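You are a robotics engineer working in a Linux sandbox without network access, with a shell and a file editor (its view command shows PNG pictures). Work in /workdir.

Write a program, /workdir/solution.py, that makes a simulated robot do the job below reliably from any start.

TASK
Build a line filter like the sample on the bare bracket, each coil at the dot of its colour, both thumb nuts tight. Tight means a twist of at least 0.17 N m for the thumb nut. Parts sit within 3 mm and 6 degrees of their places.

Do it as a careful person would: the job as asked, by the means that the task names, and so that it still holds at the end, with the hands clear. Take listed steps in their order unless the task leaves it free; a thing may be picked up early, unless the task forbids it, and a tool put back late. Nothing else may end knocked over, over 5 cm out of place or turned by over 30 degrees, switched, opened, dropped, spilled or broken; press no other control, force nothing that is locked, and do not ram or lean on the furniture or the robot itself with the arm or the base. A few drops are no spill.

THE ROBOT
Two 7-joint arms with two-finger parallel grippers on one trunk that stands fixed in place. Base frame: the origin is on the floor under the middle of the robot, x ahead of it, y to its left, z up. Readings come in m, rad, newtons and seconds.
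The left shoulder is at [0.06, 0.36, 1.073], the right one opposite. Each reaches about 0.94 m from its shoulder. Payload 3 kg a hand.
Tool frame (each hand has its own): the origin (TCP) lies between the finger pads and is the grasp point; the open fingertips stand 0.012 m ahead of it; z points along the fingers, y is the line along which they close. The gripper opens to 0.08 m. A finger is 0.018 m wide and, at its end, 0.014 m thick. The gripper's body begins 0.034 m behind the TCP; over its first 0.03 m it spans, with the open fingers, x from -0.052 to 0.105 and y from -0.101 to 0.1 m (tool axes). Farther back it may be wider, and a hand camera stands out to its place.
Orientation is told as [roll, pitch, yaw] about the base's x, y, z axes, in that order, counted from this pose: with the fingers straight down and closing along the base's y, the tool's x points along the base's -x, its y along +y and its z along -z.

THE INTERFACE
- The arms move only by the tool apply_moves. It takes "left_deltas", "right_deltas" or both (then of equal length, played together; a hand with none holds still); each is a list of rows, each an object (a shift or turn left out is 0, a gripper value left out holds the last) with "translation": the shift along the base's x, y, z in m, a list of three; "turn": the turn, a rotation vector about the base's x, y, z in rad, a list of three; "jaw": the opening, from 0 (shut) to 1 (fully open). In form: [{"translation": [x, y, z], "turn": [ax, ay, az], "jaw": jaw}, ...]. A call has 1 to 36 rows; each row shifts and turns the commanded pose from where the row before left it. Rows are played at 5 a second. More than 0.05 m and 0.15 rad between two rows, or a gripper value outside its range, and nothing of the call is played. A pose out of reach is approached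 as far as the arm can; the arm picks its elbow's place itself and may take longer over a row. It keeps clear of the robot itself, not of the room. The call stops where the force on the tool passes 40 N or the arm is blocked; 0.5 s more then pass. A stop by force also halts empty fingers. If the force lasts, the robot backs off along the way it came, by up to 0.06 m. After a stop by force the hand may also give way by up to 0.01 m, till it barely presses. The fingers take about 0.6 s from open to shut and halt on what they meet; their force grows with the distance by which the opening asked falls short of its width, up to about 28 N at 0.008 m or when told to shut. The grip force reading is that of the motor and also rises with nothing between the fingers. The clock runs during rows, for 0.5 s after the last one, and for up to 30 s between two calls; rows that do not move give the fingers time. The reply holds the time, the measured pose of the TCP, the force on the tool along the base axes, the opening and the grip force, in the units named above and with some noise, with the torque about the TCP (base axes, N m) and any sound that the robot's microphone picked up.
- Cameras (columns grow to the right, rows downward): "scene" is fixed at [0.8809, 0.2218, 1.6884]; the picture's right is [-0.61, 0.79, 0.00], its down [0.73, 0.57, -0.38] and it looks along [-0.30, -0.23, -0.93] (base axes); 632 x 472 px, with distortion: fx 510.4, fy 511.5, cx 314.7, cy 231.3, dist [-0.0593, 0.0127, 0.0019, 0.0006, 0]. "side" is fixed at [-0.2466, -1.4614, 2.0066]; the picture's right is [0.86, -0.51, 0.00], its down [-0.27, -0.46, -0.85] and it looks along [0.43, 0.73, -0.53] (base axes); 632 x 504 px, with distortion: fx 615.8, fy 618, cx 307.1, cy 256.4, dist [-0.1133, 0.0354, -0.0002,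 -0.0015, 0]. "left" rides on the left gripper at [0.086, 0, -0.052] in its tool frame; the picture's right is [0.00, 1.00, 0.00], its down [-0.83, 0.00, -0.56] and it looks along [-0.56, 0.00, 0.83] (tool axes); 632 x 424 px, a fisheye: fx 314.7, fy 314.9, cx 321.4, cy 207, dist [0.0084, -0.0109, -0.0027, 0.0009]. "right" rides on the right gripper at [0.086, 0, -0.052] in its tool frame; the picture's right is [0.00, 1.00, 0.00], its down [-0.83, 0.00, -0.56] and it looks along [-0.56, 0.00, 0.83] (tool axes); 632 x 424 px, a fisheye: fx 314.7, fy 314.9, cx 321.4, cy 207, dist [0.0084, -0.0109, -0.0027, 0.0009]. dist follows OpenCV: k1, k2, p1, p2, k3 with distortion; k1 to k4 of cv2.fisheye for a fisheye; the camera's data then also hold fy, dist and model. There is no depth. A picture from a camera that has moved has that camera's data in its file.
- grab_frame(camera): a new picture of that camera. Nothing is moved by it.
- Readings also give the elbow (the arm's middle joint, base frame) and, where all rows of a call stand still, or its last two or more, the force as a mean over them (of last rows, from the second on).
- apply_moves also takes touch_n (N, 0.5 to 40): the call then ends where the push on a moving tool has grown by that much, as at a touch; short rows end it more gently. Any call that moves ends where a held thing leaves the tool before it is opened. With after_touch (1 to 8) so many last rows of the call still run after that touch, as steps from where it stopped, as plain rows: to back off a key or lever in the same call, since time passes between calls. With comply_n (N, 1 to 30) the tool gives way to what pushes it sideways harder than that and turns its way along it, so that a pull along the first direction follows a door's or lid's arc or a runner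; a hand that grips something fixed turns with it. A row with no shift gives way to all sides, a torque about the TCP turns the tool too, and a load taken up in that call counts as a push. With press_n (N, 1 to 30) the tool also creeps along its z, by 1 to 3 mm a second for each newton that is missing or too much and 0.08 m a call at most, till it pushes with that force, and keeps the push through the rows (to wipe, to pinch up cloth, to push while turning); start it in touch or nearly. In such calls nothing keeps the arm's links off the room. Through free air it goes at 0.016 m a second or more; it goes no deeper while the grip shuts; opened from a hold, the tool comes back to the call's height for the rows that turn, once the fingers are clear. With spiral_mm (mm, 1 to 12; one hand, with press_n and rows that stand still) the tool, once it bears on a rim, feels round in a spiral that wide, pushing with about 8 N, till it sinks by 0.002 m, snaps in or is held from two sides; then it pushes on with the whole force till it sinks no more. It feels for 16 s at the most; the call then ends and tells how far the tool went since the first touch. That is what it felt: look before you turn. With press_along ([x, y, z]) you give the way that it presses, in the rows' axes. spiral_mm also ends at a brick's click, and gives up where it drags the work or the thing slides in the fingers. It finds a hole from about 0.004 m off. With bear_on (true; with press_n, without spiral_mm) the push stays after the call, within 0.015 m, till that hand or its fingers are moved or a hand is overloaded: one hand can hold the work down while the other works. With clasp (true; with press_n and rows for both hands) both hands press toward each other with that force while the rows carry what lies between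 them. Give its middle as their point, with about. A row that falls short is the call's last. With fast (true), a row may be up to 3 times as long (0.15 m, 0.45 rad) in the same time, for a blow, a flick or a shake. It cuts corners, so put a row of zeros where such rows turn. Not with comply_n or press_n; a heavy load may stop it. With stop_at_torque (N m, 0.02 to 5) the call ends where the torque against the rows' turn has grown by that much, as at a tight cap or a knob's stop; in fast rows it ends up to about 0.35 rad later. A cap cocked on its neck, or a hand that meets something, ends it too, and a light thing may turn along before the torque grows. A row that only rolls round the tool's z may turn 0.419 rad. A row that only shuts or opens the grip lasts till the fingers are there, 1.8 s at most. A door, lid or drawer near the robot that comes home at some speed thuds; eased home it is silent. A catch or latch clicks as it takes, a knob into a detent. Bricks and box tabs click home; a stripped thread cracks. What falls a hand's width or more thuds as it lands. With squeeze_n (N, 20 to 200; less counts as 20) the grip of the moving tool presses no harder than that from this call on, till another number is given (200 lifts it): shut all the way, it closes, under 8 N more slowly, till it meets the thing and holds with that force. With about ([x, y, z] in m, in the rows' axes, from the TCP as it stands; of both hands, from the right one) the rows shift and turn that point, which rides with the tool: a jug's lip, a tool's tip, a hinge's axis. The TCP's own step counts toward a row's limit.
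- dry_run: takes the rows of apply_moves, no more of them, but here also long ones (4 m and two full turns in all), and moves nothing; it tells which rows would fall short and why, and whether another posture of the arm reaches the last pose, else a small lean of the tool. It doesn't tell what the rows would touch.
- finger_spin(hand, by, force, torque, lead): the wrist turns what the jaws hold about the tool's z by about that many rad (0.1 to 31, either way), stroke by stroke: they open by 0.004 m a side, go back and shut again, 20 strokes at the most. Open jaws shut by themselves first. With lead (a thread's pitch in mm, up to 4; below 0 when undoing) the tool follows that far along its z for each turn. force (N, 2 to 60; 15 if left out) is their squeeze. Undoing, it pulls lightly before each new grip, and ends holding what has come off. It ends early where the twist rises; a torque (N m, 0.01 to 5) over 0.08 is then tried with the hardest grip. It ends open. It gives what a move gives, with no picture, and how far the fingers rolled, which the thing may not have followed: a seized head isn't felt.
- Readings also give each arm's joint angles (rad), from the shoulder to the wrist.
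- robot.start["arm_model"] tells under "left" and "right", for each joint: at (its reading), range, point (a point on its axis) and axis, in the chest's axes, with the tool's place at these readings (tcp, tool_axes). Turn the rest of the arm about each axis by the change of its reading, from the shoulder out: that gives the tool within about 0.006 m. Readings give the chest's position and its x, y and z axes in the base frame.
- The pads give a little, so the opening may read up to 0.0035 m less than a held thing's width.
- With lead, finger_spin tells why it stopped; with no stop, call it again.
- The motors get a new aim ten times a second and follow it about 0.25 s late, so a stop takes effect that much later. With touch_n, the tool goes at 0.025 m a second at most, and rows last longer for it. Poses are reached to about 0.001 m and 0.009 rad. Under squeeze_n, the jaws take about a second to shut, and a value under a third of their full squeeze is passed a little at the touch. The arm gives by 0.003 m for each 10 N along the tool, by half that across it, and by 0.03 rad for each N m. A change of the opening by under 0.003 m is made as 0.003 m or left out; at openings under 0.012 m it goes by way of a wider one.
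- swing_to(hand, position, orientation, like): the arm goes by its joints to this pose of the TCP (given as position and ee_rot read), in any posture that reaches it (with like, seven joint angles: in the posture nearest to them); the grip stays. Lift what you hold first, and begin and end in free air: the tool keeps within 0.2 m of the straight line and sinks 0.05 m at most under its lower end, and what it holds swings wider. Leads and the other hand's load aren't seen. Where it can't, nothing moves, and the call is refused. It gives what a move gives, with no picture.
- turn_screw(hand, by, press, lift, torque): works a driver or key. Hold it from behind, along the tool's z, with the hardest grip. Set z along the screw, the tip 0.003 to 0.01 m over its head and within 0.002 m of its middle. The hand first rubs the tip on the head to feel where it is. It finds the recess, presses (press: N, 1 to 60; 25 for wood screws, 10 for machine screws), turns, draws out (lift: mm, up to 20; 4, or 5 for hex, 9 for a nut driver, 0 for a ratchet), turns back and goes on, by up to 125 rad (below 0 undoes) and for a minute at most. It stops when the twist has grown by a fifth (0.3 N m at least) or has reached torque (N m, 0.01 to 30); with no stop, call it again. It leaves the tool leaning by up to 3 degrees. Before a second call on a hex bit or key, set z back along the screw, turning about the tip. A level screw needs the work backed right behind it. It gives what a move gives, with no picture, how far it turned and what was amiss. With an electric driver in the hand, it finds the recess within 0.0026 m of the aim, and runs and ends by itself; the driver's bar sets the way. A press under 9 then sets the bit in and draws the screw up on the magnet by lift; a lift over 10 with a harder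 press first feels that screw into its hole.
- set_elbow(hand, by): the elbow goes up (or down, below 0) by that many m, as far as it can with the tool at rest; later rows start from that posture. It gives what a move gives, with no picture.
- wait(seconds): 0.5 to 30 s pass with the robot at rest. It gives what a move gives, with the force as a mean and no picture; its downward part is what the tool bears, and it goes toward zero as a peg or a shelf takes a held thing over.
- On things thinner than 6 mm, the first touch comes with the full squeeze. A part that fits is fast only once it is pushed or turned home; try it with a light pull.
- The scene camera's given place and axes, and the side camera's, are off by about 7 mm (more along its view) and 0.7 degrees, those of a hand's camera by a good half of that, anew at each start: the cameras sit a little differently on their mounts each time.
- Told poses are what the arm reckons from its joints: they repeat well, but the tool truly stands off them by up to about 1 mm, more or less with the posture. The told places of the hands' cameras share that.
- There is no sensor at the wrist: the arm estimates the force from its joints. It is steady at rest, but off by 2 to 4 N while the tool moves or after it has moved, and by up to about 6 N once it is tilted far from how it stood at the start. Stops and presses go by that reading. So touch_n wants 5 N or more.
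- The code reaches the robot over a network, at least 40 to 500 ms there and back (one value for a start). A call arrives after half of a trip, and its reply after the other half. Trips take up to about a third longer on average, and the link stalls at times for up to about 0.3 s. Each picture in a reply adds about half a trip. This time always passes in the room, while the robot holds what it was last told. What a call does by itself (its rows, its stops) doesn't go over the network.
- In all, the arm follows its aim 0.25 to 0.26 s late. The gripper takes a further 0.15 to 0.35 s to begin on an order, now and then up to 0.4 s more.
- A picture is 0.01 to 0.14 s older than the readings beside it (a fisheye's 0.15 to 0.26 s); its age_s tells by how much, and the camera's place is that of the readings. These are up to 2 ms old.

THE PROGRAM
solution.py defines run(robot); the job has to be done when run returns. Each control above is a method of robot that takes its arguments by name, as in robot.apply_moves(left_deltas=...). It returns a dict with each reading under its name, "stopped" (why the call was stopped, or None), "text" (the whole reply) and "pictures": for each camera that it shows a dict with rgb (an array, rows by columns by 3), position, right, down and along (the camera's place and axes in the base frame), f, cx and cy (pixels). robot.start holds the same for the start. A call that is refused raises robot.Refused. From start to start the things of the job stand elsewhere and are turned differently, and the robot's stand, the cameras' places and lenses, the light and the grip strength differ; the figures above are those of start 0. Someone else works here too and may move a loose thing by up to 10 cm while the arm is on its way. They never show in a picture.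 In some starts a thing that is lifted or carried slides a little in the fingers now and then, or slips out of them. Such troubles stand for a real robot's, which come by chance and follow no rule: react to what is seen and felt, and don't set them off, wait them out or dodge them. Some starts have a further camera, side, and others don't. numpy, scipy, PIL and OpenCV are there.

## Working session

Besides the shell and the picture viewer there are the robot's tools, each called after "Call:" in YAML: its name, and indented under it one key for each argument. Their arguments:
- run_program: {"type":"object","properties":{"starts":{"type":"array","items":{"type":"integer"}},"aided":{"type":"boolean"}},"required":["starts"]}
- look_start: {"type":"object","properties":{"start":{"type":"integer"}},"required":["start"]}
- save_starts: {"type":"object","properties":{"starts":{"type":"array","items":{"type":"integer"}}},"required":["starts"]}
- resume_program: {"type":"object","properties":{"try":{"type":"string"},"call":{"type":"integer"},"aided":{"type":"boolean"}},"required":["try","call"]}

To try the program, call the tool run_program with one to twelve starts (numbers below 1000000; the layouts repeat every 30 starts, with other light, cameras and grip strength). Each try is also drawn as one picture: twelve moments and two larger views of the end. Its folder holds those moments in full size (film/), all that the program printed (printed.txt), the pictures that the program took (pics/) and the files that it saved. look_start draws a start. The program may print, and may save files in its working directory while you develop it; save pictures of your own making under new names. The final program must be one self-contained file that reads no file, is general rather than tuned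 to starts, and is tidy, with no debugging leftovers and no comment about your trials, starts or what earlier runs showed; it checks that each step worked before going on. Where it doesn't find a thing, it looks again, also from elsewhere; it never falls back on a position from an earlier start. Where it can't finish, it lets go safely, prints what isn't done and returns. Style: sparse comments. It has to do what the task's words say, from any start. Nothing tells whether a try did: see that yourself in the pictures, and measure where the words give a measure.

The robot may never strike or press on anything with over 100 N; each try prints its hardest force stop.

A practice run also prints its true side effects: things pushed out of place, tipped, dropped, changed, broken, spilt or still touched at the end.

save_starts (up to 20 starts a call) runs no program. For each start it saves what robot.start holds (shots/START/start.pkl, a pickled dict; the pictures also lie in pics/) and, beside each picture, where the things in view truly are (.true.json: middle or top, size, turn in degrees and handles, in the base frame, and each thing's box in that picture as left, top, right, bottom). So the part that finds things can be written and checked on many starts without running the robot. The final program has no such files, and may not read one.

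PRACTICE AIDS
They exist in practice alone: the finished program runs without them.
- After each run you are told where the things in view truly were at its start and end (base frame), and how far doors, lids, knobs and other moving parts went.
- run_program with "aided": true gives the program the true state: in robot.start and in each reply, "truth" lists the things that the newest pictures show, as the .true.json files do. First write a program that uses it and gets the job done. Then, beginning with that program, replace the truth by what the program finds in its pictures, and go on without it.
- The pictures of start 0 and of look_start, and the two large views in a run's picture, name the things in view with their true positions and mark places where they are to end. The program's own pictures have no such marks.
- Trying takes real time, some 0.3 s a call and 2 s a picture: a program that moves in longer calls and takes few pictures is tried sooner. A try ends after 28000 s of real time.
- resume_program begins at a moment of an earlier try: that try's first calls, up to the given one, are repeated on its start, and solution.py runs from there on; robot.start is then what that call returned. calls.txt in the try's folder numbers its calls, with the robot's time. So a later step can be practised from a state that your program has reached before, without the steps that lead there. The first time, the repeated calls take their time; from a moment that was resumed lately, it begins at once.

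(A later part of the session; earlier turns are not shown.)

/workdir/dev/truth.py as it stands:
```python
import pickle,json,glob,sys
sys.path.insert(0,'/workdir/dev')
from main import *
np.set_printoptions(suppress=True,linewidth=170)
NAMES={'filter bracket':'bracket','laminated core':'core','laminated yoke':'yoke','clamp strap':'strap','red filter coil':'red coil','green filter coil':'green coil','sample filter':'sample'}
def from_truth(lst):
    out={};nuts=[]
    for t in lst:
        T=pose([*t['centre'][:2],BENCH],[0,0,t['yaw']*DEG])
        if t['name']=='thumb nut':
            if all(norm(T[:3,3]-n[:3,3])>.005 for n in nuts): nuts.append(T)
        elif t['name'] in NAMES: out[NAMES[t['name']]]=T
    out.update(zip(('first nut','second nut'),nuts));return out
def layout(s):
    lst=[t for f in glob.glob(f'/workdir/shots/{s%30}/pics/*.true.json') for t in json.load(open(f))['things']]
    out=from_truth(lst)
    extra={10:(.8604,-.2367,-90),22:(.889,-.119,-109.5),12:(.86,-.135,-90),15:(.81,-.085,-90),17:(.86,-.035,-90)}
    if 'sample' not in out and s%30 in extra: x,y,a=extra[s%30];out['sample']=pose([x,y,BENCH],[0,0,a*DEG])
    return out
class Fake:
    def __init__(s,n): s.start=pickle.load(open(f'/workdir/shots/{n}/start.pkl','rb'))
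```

Call:
run_program:
  starts: [10,13,22,3]
  aided: true

```text
start 10: the program crashed; ended at 172 s after 85 calls; force stops 0; side effects: none; picture: runs/017_start10/film.png
truly, at the start (base frame, m): filter bracket middle [0.773, 0.008, 0.81], turned -83.0 degrees; laminated core middle [0.676, 0.201, 0.788], turned 84.0 degrees; laminated yoke middle [0.799, -0.119, 0.767], turned 142.0 degrees; clamp strap middle [0.755, 0.215, 0.764], turned -98.0 degrees; red filter coil middle [0.712, -0.118, 0.78], turned -71.0 degrees; green filter coil middle [0.834, 0.199, 0.78], turned -148.0 degrees; thumb nut middle [0.692, -0.209, 0.766], turned 20.0 degrees; thumb nut middle [0.879, -0.1, 0.766], turned -63.0 degrees; choke core middle [0.956, 0.103, 0.778], turned -125.0 degrees; copper coil middle [0.952, 0.09, 0.778], turned -125.0 degrees; copper coil middle [0.966, 0.111, 0.778], turned -125.0 degrees; copper coil middle [0.965, 0.021, 0.778], turned -70.0 degrees; steel yoke middle [0.981, 0.085, 0.778], turned -125.0 degrees; choke core middle [0.965, 0.008, 0.778], turned -70.0 degrees; copper coil middle [0.973, -0.002, 0.778], turned -70.0 degrees
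truly, at the end (base frame, m): filter bracket middle [0.773, 0.008, 0.81], turned -83.0 degrees; laminated core middle [0.773, 0.009, 0.804], turned 97.0 degrees; laminated yoke middle [0.799, -0.119, 0.767], turned 142.0 degrees; clamp strap middle [0.755, 0.215, 0.764], turned -98.0 degrees; red filter coil middle [0.781, -0.186, 0.78], turned -67.0 degrees; green filter coil middle [0.834, 0.199, 0.78], turned -148.0 degrees; thumb nut middle [0.692, -0.209, 0.766], turned 20.0 degrees; thumb nut middle [0.879, -0.1, 0.766], turned -63.0 degrees
the red coil is not where it was; looking again
Traceback (most recent call last):
  File "solution.py", line 3, in run
    def run(robot): wrap.full(robot)
                    ~~~~~~~~~^^^^^^^
  File "/workdir/dev/wrap.py", line 76, in full
    try: main.run(r)
         ~~~~~~~~^^^
  File "/workdir/dev/main.py", line 1507, in run
    job.build()
    ~~~~~~~~~^^
  File "/workdir/dev/main.py", line 1498, in build
    self.advance(waiting[0])
    ~~~~~~~~~~~~^^^^^^^^^^^^
  File "/workdir/dev/wrap.py", line 27, in <lambda>
    old=getattr(cls,name);setattr(cls,name,lambda *a,**k: fn(old,*a,**k))
                                                          ~~^^^^^^^^^^^^
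  File "/workdir/dev/wrap.py", line 62, in _
    checkpoint(j,str(STATE['robot'].n+STATE.get('n0',0)));return old(j,th)
                                                                 ~~~^^^^^^
  File "/workdir/dev/main.py", line 1462, in advance
    layover = self.layover(thing, grips, room) if direct.cost > 5 else Transfer()
              ~~~~~~~~~~~~^^^^^^^^^^^^^^^^^^^^
  File "/workdir/dev/main.py", line 1420, in layover
    best = best_layover(thing, grips, thing.rests[0], onward_grips(thing, upright, self.goals(thing), self.hands, room), spots, room)
  File "/workdir/dev/main.py", line 978, in best_layover
    level = [T @ S for S in thing.twins] + [thing.laid(pose(turn=np.pi * Z) @ T, spot)] * (rest[2, 2] < 0.9)
                                           ~~~~~~~~~~~~~~~~~~~~~~~~~~~~~~~~~~~~~~~~~~~~~^~~~~~~~~~~~~~~~~~~~
TypeError: can't multiply sequence by non-int of type 'numpy.bool'

start 13: the program crashed; ended at 52 s after 26 calls; force stops 0; side effects: none; picture: runs/017_start13/film.png
truly, at the start (base frame, m): filter bracket middle [0.72, 0.21, 0.81], turned 68.0 degrees; laminated core middle [0.884, 0.12, 0.788], turned -89.0 degrees; laminated yoke middle [0.756, -0.098, 0.767], turned 65.0 degrees; clamp strap middle [0.865, 0.233, 0.764], turned -75.0 degrees; red filter coil middle [0.682, 0.062, 0.78], turned -54.0 degrees; green filter coil middle [0.824, 0.342, 0.78], turned 60.0 degrees; thumb nut middle [0.674, -0.003, 0.766], turned -117.0 degrees; thumb nut middle [0.761, -0.02, 0.766], turned -46.0 degrees; sample filter middle [0.86, -0.035, 0.827], turned -90.0 degrees
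truly, at the end (base frame, m): filter bracket middle [0.72, 0.21, 0.81], turned 68.0 degrees; laminated core middle [0.884, 0.12, 0.788], turned -89.0 degrees; laminated yoke middle [0.756, -0.098, 0.767], turned 65.0 degrees; clamp strap middle [0.865, 0.233, 0.764], turned -75.0 degrees; red filter coil middle [0.682, 0.062, 0.78], turned -54.0 degrees; green filter coil middle [0.824, 0.342, 0.78], turned 60.0 degrees; thumb nut middle [0.674, -0.003, 0.766], turned -117.0 degrees; thumb nut middle [0.761, -0.02, 0.766], turned -46.0 degrees
Traceback (most recent call last):
  File "solution.py", line 3, in run
    def run(robot): wrap.full(robot)
                    ~~~~~~~~~^^^^^^^
  File "/workdir/dev/wrap.py", line 76, in full
    try: main.run(r)
         ~~~~~~~~^^^
  File "/workdir/dev/main.py", line 1507, in run
    job.build()
    ~~~~~~~~~^^
  File "/workdir/dev/main.py", line 1498, in build
    self.advance(waiting[0])
    ~~~~~~~~~~~~^^^^^^^^^^^^
  File "/workdir/dev/wrap.py", line 27, in <lambda>
    old=getattr(cls,name);setattr(cls,name,lambda *a,**k: fn(old,*a,**k))
                                                          ~~^^^^^^^^^^^^
  File "/workdir/dev/wrap.py", line 62, in _
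    checkpoint(j,str(STATE['robot'].n+STATE.get('n0',0)));return old(j,th)
                                                                 ~~~^^^^^^
  File "/workdir/dev/main.py", line 1462, in advance
    layover = self.layover(thing, grips, room) if direct.cost > 5 else Transfer()
              ~~~~~~~~~~~~^^^^^^^^^^^^^^^^^^^^
  File "/workdir/dev/main.py", line 1420, in layover
    best = best_layover(thing, grips, thing.rests[0], onward_grips(thing, upright, self.goals(thing), self.hands, room), spots, room)
  File "/workdir/dev/main.py", line 978, in best_layover
    level = [T @ S for S in thing.twins] + [thing.laid(pose(turn=np.pi * Z) @ T, spot)] * (rest[2, 2] < 0.9)
                                           ~~~~~~~~~~~~~~~~~~~~~~~~~~~~~~~~~~~~~~~~~~~~~^~~~~~~~~~~~~~~~~~~~
TypeError: can't multiply sequence by non-int of type 'numpy.bool'

start 22: the program crashed; ended at 49 s after 26 calls; force stops 0; side effects: none; picture: runs/017_start22/film.png
truly, at the start (base frame, m): filter bracket middle [0.747, 0.044, 0.81], turned 95.0 degrees; laminated core middle [0.732, 0.312, 0.788], turned -72.0 degrees; laminated yoke middle [0.765, -0.243, 0.767], turned 177.0 degrees; clamp strap middle [0.884, 0.028, 0.764], turned -173.0 degrees; red filter coil middle [0.755, -0.09, 0.78], turned -90.0 degrees; green filter coil middle [0.779, 0.196, 0.78], turned 3.0 degrees; thumb nut middle [0.722, -0.141, 0.766], turned -117.0 degrees; thumb nut middle [0.791, -0.18, 0.766], turned -7.0 degrees
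truly, at the end (base frame, m): filter bracket middle [0.747, 0.044, 0.81], turned 95.0 degrees; laminated core middle [0.732, 0.312, 0.788], turned -72.0 degrees; laminated yoke middle [0.765, -0.243, 0.767], turned 177.0 degrees; clamp strap middle [0.884, 0.028, 0.764], turned -173.0 degrees; red filter coil middle [0.755, -0.09, 0.78], turned -90.0 degrees; green filter coil middle [0.779, 0.196, 0.78], turned 3.0 degrees; thumb nut middle [0.722, -0.141, 0.766], turned -117.0 degrees; thumb nut middle [0.791, -0.18, 0.766], turned -7.0 degrees
Traceback (most recent call last):
  File "solution.py", line 3, in run
    def run(robot): wrap.full(robot)
                    ~~~~~~~~~^^^^^^^
  File "/workdir/dev/wrap.py", line 76, in full
    try: main.run(r)
         ~~~~~~~~^^^
  File "/workdir/dev/main.py", line 1507, in run
    job.build()
    ~~~~~~~~~^^
  File "/workdir/dev/main.py", line 1497, in build
    if not any(self.fetch_ahead(t) for t in waiting[1:] if t.T is not None):
           ~~~^^^^^^^^^^^^^^^^^^^^^^^^^^^^^^^^^^^^^^^^^^^^^^^^^^^^^^^^^^^^^
  File "/workdir/dev/main.py", line 1497, in <genexpr>
    if not any(self.fetch_ahead(t) for t in waiting[1:] if t.T is not None):
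               ~~~~~~~~~~~~~~~~^^^
  File "/workdir/dev/main.py", line 1442, in fetch_ahead
    way = self.layover(thing, grips, both)
  File "/workdir/dev/main.py", line 1420, in layover
    best = best_layover(thing, grips, thing.rests[0], onward_grips(thing, upright, self.goals(thing), self.hands, room), spots, room)
  File "/workdir/dev/main.py", line 978, in best_layover
    level = [T @ S for S in thing.twins] + [thing.laid(pose(turn=np.pi * Z) @ T, spot)] * (rest[2, 2] < 0.9)
                                           ~~~~~~~~~~~~~~~~~~~~~~~~~~~~~~~~~~~~~~~~~~~~~^~~~~~~~~~~~~~~~~~~~
TypeError: can't multiply sequence by non-int of type 'numpy.bool'

start 3: the program ran to its end; ended at 1218 s after 630 calls; force stops 0; side effects: none; picture: runs/017_start3/film.png
truly, at the start (base frame, m): filter bracket middle [0.666, 0.238, 0.81], turned -89.0 degrees; laminated core middle [0.829, 0.314, 0.788], turned -101.0 degrees; laminated yoke middle [0.649, -0.119, 0.767], turned 53.0 degrees; clamp strap middle [0.78, 0.135, 0.764], turned -75.0 degrees; red filter coil middle [0.665, 0.07, 0.78], turned -68.0 degrees; green filter coil middle [0.76, 0.24, 0.78], turned -17.0 degrees; thumb nut middle [0.709, 0.002, 0.766], turned -71.0 degrees; thumb nut middle [0.654, -0.014, 0.766], turned 95.0 degrees; sample filter middle [0.806, -0.102, 0.827], turned -94.0 degrees; copper coil middle [0.902, 0.24, 0.778], turned -125.0 degrees; choke core middle [0.906, 0.253, 0.778], turned -125.0 degrees
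truly, at the end (base frame, m): filter bracket middle [0.663, 0.238, 0.81], turned -91.0 degrees; laminated core middle [0.663, 0.238, 0.804], turned -90.0 degrees; laminated yoke middle [0.664, 0.238, 0.839], turned 89.0 degrees; clamp strap middle [0.664, 0.238, 0.845], turned -91.0 degrees; red filter coil middle [0.664, 0.262, 0.81], turned -90.0 degrees; green filter coil middle [0.663, 0.214, 0.81], turned 90.0 degrees; thumb nut middle [0.664, 0.289, 0.856], turned -139.0 degrees; thumb nut middle [0.663, 0.187, 0.856], turned -77.0 degrees
the yoke does not go into its place; looking again
the first nut is not tight; looking again
the second nut slipped out of the fingers; looking again
the second nut slipped out of the fingers; looking again
The filter is built and both nuts are tight.
```

```bash
cd /workdir/dev; wc -l src/*.py; cat build.sh; cat wrap.py sol_full.py
```

```text
   69 src/10_geometry.py
  194 src/20_shapes.py
   57 src/25_things.py
  264 src/30_vision.py
  108 src/35_finding.py
  149 src/40_hand.py
  173 src/50_plan.py
  499 src/60_job.py
 1513 total
#!/bin/sh
cd /workdir/dev; cat src/*.py > main.py
"""dev wrapper: logs and traces"""
import sys,pickle,copy,os,traceback,functools,time; sys.path.insert(0,'/workdir/dev')
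import importlib.util
SRC='/workdir/dev/main.py'
from truth import *
import main
LOG=[];STATE={}
def fmt(T,F=None):
    if F is not None: T=inv(F)@T
    return f"{(T[:3,3]*1e3).round(1)}{(rotvec(T)/DEG).round(1)}"
class Spy:
    def __init__(s,r): s.r=r;s.start=r.start;s.n=0;s.t=0;s.last=None;s.Refused=r.Refused
    def __getattr__(s,k):
        f=getattr(s.r,k)
        def g(**a):
            d=f(**a);s.n+=1;s.t=d.get('time_s',s.t);s.last=d
            if d.get('stopped') and 'as much as was asked' not in d['stopped']: note('STOP',k,d['stopped'][:120])
            ex=[l for l in d['text'].split('\n') if not l.startswith(('left','right','chest','time','stopped'))] if k!='grab_frame' else []
            if ex: note('   ',k,*ex)
            return d
        return g
TR=open('trace.txt','w') if 'runs' in os.getcwd() or not os.getcwd().startswith('/workdir/dev') else sys.stdout
def note(*a):
    r=STATE.get('robot');print(f'[{r.n} {r.t:.0f}s]' if r else '',*a,file=TR,flush=True)
def around(cls,name):
    def deco(fn):
        old=getattr(cls,name);setattr(cls,name,lambda *a,**k: fn(old,*a,**k))
    return deco
def tinit(s,*a): Exception.__init__(s,*a);note('TROUBLE',*a)
Trouble.__init__=tinit
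@around(Hand,'look')
def _(old,h):
    v=old(h);j=STATE['job']
    LOG.append(dict(tag=sys._getframe(2).f_code.co_name+' '+(h.load.name if h.load else ''),hand=h.side,view=v,n=STATE['robot'].n,truth=STATE['robot'].last.get('truth'),W={n:None if t.T is None else t.T.copy() for n,t in j.things.items()},load=h.load and h.load.name,held=None if h.held is None else h.held.copy()))
    for e in LOG[:-24]: e['view'].fields={}
    v.idx=len(LOG)-1;return v
@around(Job,'refit')
def _(old,j,v,th,h,*a,**k):
    T=th.T.copy();ok=old(j,v,th,h,*a,**k);oth=j.others(th)+([(h.load.shape,v.tool@h.held)] if h.load else [])
    note(f'  #{v.idx} refit',th.name,ok,fmt(th.T,T),np.round(edge_score([v],th.shape,th.T,oth),2),'inB '+fmt(th.T,j.bracket.T) if th.T[2,3]>.772 else '');return ok
@around(Job,'refit_load')
def _(old,j,v,h):
    T=h.held.copy();old(j,v,h);note(f'  #{v.idx} load',((h.held-T)[:3,3]*1e3).round(1),(rotvec(h.held@inv(T))/DEG).round(1),np.round(edge_score([v],h.load.shape,v.tool@h.held,j.others()),2))
@around(Job,'pick')
def _(old,j,th,g):
    tk=th.T@g.take
    note('PICK',th.name,g.hand.side,'cost',round(g.cost,1),'at',(g.tool[:3,3]*1e3).round(),'w',g.width,'lean',round(lean_of(th.T@g.tool)/DEG),'tilt',round(abs(tk[2,1])/DEG),'open',round(g.opening*1e3),'from',th.T[:3,3].round(3));old(j,th,g);note('  gap',g.hand.gap)
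@around(Job,'set_down')
def _(old,j,h,goal):
    note('SETDOWN',h.load.name,fmt(goal),'lean',round(lean_of(goal@inv(h.held))/DEG));old(j,h,goal)
@around(Job,'drag')
def _(old,j,th,d):
    note('DRAG',th.name,d.hand.side,round(lean_of(d.start)/DEG),d.gap,d.way.round(3));old(j,th,d)
@around(Job,'twist')
def _(old,j,h):
    r=old(j,h);note('  TWIST',round(r,3));return r
@around(Job,'locate')
def _(old,j,o):
    t=time.process_time();r=old(j,o);note('LOCATE',r,f'{time.process_time()-t:.0f}s cpu',[(h.calibrated,round(h.bench,4)) for h in j.hands],j.red_side,*[f'{n}:{None if t.T is None else (t.T[:3,3]*1e3).round().astype(int).tolist()}'+('' if t.T is None or t.T[2,2]>.99 else f'up{t.T[2,:3].round(1)}') for n,t in j.things.items() if t not in j.built]);return r
@around(Job,'advance')
def _(old,j,th):
    checkpoint(j,str(STATE['robot'].n+STATE.get('n0',0)));return old(j,th)
@around(Hand,'move')
def _(old,h,*st,**k):
    s=old(h,*st,**k);f=sys._getframe(2)
    if 'touch_n' in k and h.load and f.f_code.co_name!='ease': 
        L=f.f_locals;S=L['seat'][:3,3] if 'seat' in L else L['tool'][:3,3] if 'tool' in L else np.r_[h.T[:2,3],L['z']];note('   ',f.f_code.co_name,'stop' if s else 'free',((h.T[:3,3]-S)*1e3).round(1))
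    return s
def save(j):
    for e in LOG: e['view'].fields={}
    pickle.dump(dict(log=LOG,W={n:t.T for n,t in j.things.items()},mounts={h.side:(h.mount,h.bench) for h in j.hands}),open('log.pkl','wb'))
@around(Job,'__init__')
def _(old,j,r): old(j,r);STATE['job']=j
def full(robot):
    STATE['robot']=r=Spy(robot)
    try: main.run(r)
    finally: save(STATE['job'])
def checkpoint(j,name):
    r=STATE['robot'];rs=[(o,o.robot) for o in (j,*j.hands)]
    for o,_ in rs:o.robot=None
    pickle.dump(j,open(f'job_{name}.pkl','wb'))
    for o,x in rs:o.robot=x
def restore(robot,path):
    r=Spy(robot);STATE['robot']=r;j=pickle.load(open(path,'rb'));STATE['job']=j;STATE['n0']=int(path.split('_')[-1][:-4])
    for o in (j,*j.hands):o.robot=r
    for n,t in make_things().items():
        T=j.things[n].T;j.things[n].__dict__.update(t.__dict__);j.things[n].T=T
    return j
import sys; sys.path.insert(0,'/workdir/dev')
import wrap
def run(robot): wrap.full(robot)
```

```bash
cd /workdir/dev; cat src/10_geometry.py src/20_shapes.py src/25_things.py
```

```text
"""Builds a line filter on the bare bracket: core, coils, yoke, clamp strap, thumb nuts."""
import copy
import itertools
from collections import namedtuple

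import cv2
import numpy as np
from numpy.linalg import inv, norm
from scipy.fft import fft2, ifft2
from scipy.ndimage import distance_transform_edt, maximum_filter, maximum_filter1d
from scipy.optimize import least_squares
from scipy.spatial.transform import Rotation

MM = 1e-3
DEG = np.pi / 180
BENCH = 0.76
X, Y, Z = np.eye(3)
DOWN = np.diag([-1.0, 1.0, -1.0])


class Trouble(Exception):
    """A step did not work."""


# ---------------------------------------------------------------- poses

def pose(p=(0, 0, 0), turn=(0, 0, 0)):
    """A 4 x 4 pose from a place and a rotation matrix or vector."""
    T = np.eye(4)
    T[:3, :3] = turn if np.ndim(turn) == 2 else Rotation.from_rotvec(turn).as_matrix()
    T[:3, 3] = p
    return T


def apply(T, points):
    return np.asarray(points) @ T[:3, :3].T + T[:3, 3]


def shifted(T, by):
    return pose(by) @ T


def rotvec(R):
    return Rotation.from_matrix(R[:3, :3]).as_rotvec()


def wrap(angle, period=2 * np.pi):
    return (angle + period / 2) % period - period / 2


def yaw_of(T):
    return np.arctan2(T[1, 0], T[0, 0])


def tool_axes(heading, lean=(0, 0, 0)):
    """Fingers down, turned by heading about the vertical and then leant over."""
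    return (Rotation.from_rotvec(lean) * Rotation.from_rotvec(heading * Z)).as_matrix() @ DOWN


def lean_of(T):
    return np.arccos(np.clip(-T[2, 2], -1, 1))


def heading_and_lean(T):
    axis = np.cross(-Z, T[:3, 2])
    lean = axis / max(norm(axis), 1e-9) * lean_of(T)
    return yaw_of(Rotation.from_rotvec(-lean).as_matrix() @ T[:3, :3] @ DOWN), lean


# ---------------------------------------------------------------- shapes (drawn in mm)

def rect(width, depth, x=0.0, y=0.0):
    return np.array([[-1, -1], [1, -1], [1, 1], [-1, 1]]) * [width / 2, depth / 2] + [x, y]


def ring(radius, x=0.0, y=0.0, corners=24):
    a = np.arange(corners) * 2 * np.pi / corners
    return np.stack([x + radius * np.cos(a), y + radius * np.sin(a)], 1)


class Shape:
    """Upright convex prisms, with points sampled along their edges and over their faces."""

    def __init__(self):
        self.solids, self.barrels = [], []
        self.edges = np.zeros((0, 6))
        self.skin = np.zeros((0, 3))
        self.tones = np.zeros(0, str)

    def line(self, a, b, step=2.0):
        a, b = np.array(a, float), np.array(b, float)
        count = max(1, round(norm(b - a) / step))
        points = a + np.outer((np.arange(count) + 0.5) / count, b - a)
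        along = np.tile((b - a) / norm(b - a), (count, 1))
        self.edges = np.vstack([self.edges, np.hstack([points * MM, along])])

    def loop(self, outline, z, step=2.0):
        for a, b in zip(outline, np.roll(outline, -1, 0)):
            self.line([*a, z], [*b, z], step)

    def solid(self, outline, z0, z1, tone=''):
        side = np.roll(outline, -1, 0) - outline
        normals = np.stack([side[:, 1], -side[:, 0], 0 * side[:, 0]], 1) / norm(side, axis=1)[:, None]
        offsets = (normals[:, :2] * outline).sum(1)
        self.solids.append((np.vstack([normals, Z, -Z]), np.r_[offsets, z1, -z0] * MM))

        def spread(lo, hi):
            return np.linspace(lo, hi, int((hi - lo) / 4) + 2)

        rim = np.vstack([a + np.outer(spread(0, norm(d))[:-1], d / norm(d)) for a, d in zip(outline, side)])
        grid = np.array(list(itertools.product(*map(spread, outline.min(0), outline.max(0)))))
        grid = grid[(grid @ normals[:, :2].T < offsets - 1).all(1)]
        layers = [(rim, z) for z in spread(z0, z1)] + [(grid, z0), (grid, z1)]
        skin = np.vstack([np.c_[points, np.full(len(points), z)] for points, z in layers])
        self.skin = np.vstack([self.skin, skin * MM])
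        self.tones = np.r_[self.tones, [tone] * len(skin)]

    def prism(self, outline, z0, z1, tone='', step=2.0):
        self.solid(outline, z0, z1, tone)
        self.loop(outline, z0, step)
        self.loop(outline, z1, step)
        for corner in outline:
            self.line([*corner, z0], [*corner, z1], step)

    def barrel(self, radius, x, z0, z1, tone=''):
        self.solid(ring(radius, x), z0, z1, tone)
        self.barrels.append(np.array([radius, x, z0, z1]) * MM)

    def outline(self, eye):
        """Edge points and directions, with the flanks of round parts as seen from eye."""
        edges = [self.edges]
        for radius, x, z0, z1 in self.barrels:
            toward = np.arctan2(eye[1], eye[0] - x)
            aside = np.arccos(min(radius / np.hypot(eye[0] - x, eye[1]), 1))
            for a in (toward - aside, toward + aside):
                edges += [[x + radius * np.cos(a), radius * np.sin(a), z, *Z]
                          for z in np.arange(z0 + 1.5 * MM, z1 - MM, 2 * MM)]
        return np.vstack(edges)

    def contains(self, points):
        return np.any([(points @ normals.T < offsets).all(1) for normals, offsets in self.solids], 0)

    def hides(self, points, eye, grow=-0.08 * MM):
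        hidden = np.zeros(len(points), bool)
        for normals, offsets in self.solids:
            rate = normals @ (eye - points).T
            at = (offsets[:, None] + grow - normals @ points.T) / np.where(abs(rate) < 1e-12, 1e-12, rate)
            entering = rate < -1e-12
            hidden |= np.where(entering, at, 0).max(0).clip(0) < np.where(entering, 1, at).min(0).clip(None, 1)
        return hidden


SEAT_Z = 16
STUD_X = 51.2
STUD_TOP = 99.4
LEG_X = 24
DOT_Y = -32


def bracket_shape():
    s = Shape()
    s.prism(rect(150.3, 84.2), 0, 12.8, 'board', 4)
    s.solid(rect(124, 32), 13, 15.7)
    s.loop(rect(124.2, 31.9), 15.7, 4)
    s.loop(rect(65.6, 25.5), 20.6, 4)
    for k in (-1, 1):
        s.solid(rect(69, 1.8, 0, k * 13.7), SEAT_Z, 20.5)
        s.solid(rect(1.8, 29, k * 33.8, 0), SEAT_Z, 20.5)
        s.prism(ring(5.05, 0, k * STUD_X, 6)[::-1, ::-1], 15.7, 85.5, step=5)
        s.barrel(2.5, k * STUD_X, 85.5, STUD_TOP - 1)
        s.loop(ring(1.5, k * STUD_X, 0, 8), STUD_TOP)
        s.loop(ring(6, k * LEG_X, DOT_Y, 16), 14)
    return s


def core_shape():
    s = Shape()
    s.solid(rect(62, 22), 0, 14, 'iron')
    s.loop(rect(62.2, 22), 0)
    s.loop(rect(34, 22), 14)
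    for k in (-1, 1):
        s.solid(rect(14, 22, k * LEG_X), 0, 56, 'iron')
        s.loop(rect(14.1, 22, k * 24.07), 56)
        for y in (-11, 11):
            s.line([k * 31, y, 0], [k * 31, y, 56])
            s.line([k * 17, y, 14], [k * 17, y, 56])
    return s


def coil_shape(colour):
    s = Shape()
    s.solid(rect(30, 38), 7, 33, colour)
    s.solid(rect(30, 38), 1.5, 38.5)
    for z0, z1, face in ((0, 1.5, 0), (38.5, 40, 40)):
        s.solid(rect(32, 40), z0, z1)
        s.loop(rect(15, 23), face, 1.2)
        for k in (-1, 1):
            s.line([k * 16.1, -17, face], [k * 16.1, 17, face])
            s.line([-13, k * 20.1, face], [13, k * 20.1, face])
    return s


def yoke_shape():
    s = Shape()
    s.prism(rect(62.25, 22), 0, 14, 'iron')
    return s


def strap_shape():
    s = Shape()
    s.solid(rect(122, 29), 6, 9, 'steel')
    s.loop(rect(122.35, 29), 9, 3)
    for k in (-1, 1):
        s.solid(rect(72, 2, 0, k * 13.5), 0, 6, 'steel')
        s.line([-36, k * 14.5, 0], [36, k * 14.5, 0], 4)
        s.loop(ring(3.3, k * STUD_X, 0, 20), 9)
    return s


def nut_shape():
    s = Shape()
    s.barrel(12.1, 0, 4.2, 13, 'brass')
    s.solid(ring(6), 0, 4.2, 'brass')
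    s.loop(ring(12.2, corners=36), 4.2)
    s.loop(ring(12.2, corners=36), 13)
    s.loop(ring(2.8, corners=16), 13)
    return s


def finger_shape(gap):
    s = Shape()
    for k in (-1, 1):
        s.solid(rect(20, 15, 0, k * (gap / MM / 2 + 7.5)), -7, 11)
        s.solid(rect(22, 27, 0, k * (gap / MM / 2 + 13.5)), -37, -7)
    return s


def pad_shape(gap):
    """The sharp edges of the black finger pads."""
    s = Shape()
    for k in (-1, 1):
        y = k * gap / MM / 2
        s.line([9, y + k * 9.52, -3.4], [9, y + k * 9.52, 7.3], 1)
        s.line([7, y + k * 9.0, -5.4], [-7, y + k * 9.0, -5.4], 1.4)
        s.line([-9, y + k * 7.5, -5.6], [-9, y + k * 3.5, -5.6], 0.8)
        s.line([9, y + k * 7.5, 9.4], [9, y + k * 3.5, 9.4], 0.8)
    return s


def sample_shape():
    s = bracket_shape()
    s.solid(rect(62, 22), SEAT_Z, 86)
    for x in (-LEG_X, LEG_X):
        s.solid(rect(32, 40, x), 30, 70)
    s.solid(rect(122, 29), 86, 89)
    s.loop(rect(80, 29), 89, 4)
    for x in (-STUD_X, STUD_X):
        s.barrel(12, x, 93.5, 102, 'brass')
        s.loop(ring(12, x), 102)
    s.solid(rect(82, 14, 0, 31), 14, 135)
    return s


class Thing:
    """A shape with its pose.

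    grips: (point in mm, closing direction, width in mm); twins: the turns that leave it the same;
    falls: the turns that lay it on its other sides.
    """

    def __init__(self, name, shape, grips=(), twins=(), falls=()):
        self.name, self.shape = name, shape
        self.round = 'nut' in name
        self.middle = (shape.skin.min(0) + shape.skin.max(0)) / 2
        self.twins = [pose(self.middle) @ pose(turn=np.multiply(turn, DEG)) @ pose(-self.middle)
                      for turn in (0 * Z, *twins)]
        self.rests = [self.laid(pose(turn=np.multiply(turn, DEG)), 0 * Z) for turn in (0 * Z, *falls)]
        self.grips = []
        for (point, axis, width), S in itertools.product(grips, self.twins):
            point, axis = apply(S, np.multiply(point, MM)), S[:3, :3] @ axis
            if not any(np.allclose(point, p) and abs(axis @ a) > 0.999 for p, a, _ in self.grips):
                self.grips.append((point, axis, width * MM))
        self.T = None

    def cloud(self, T=None):
        return apply(self.T if T is None else T, self.shape.skin)

    def frame(self, T):
        return pose(apply(T, self.middle))

    def spins(self, T):
        """Whether a turn about the vertical makes no difference."""
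        return self.round and abs(T[2, 2]) > 0.9

    def laid(self, T, spot):
        """The pose turned like T that stands on the spot."""
        return shifted(T, spot - np.r_[apply(T, self.middle)[:2], self.cloud(T)[:, 2].min()])


def make_things():
    half_turns = [180 * Z, 180 * X, 180 * Y]
    coil = dict(grips=[((0, 0, 40), Y, 40), ((0, 0, 40), X, 32), ((12, 0, 36), Y, 40), ((0, 15, 36), X, 32)],
                twins=half_turns, falls=[90 * X, 90 * Y])
    nut = dict(grips=[((0, 0, 14.5), Y, 24)], twins=[a * Z for a in range(15, 360, 15)], falls=[180 * X, 90 * X])
    things = [
        Thing('sample', sample_shape()),
        Thing('bracket', bracket_shape()),
        Thing('red coil', coil_shape('red'), **coil),
        Thing('green coil', coil_shape('green'), **coil),
        Thing('first nut', nut_shape(), **nut),
        Thing('second nut', nut_shape(), **nut),
        Thing('core', core_shape(), twins=[180 * Z], falls=[90 * X, 90 * Y, 180 * X],
              grips=[((22.5, 0, 52), Y, 22), ((0, 0, 50), X, 62), ((0, 8, 44), X, 62), ((25, 0, 6), Y, 22)]),
        Thing('strap', strap_shape(), twins=[180 * Z], falls=[180 * X],
              grips=[((x, 0, 13), Y, 29) for x in (0, 26, 50)]),
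        Thing('yoke', yoke_shape(), twins=half_turns, falls=[90 * X, 90 * Y],
              grips=[((0, 0, 14), Y, 22), ((18, 0, 14), Y, 22), ((0, 0, 14), X, 62), ((0, 10, 15), X, 62)])]
    return {thing.name: thing for thing in things}
```

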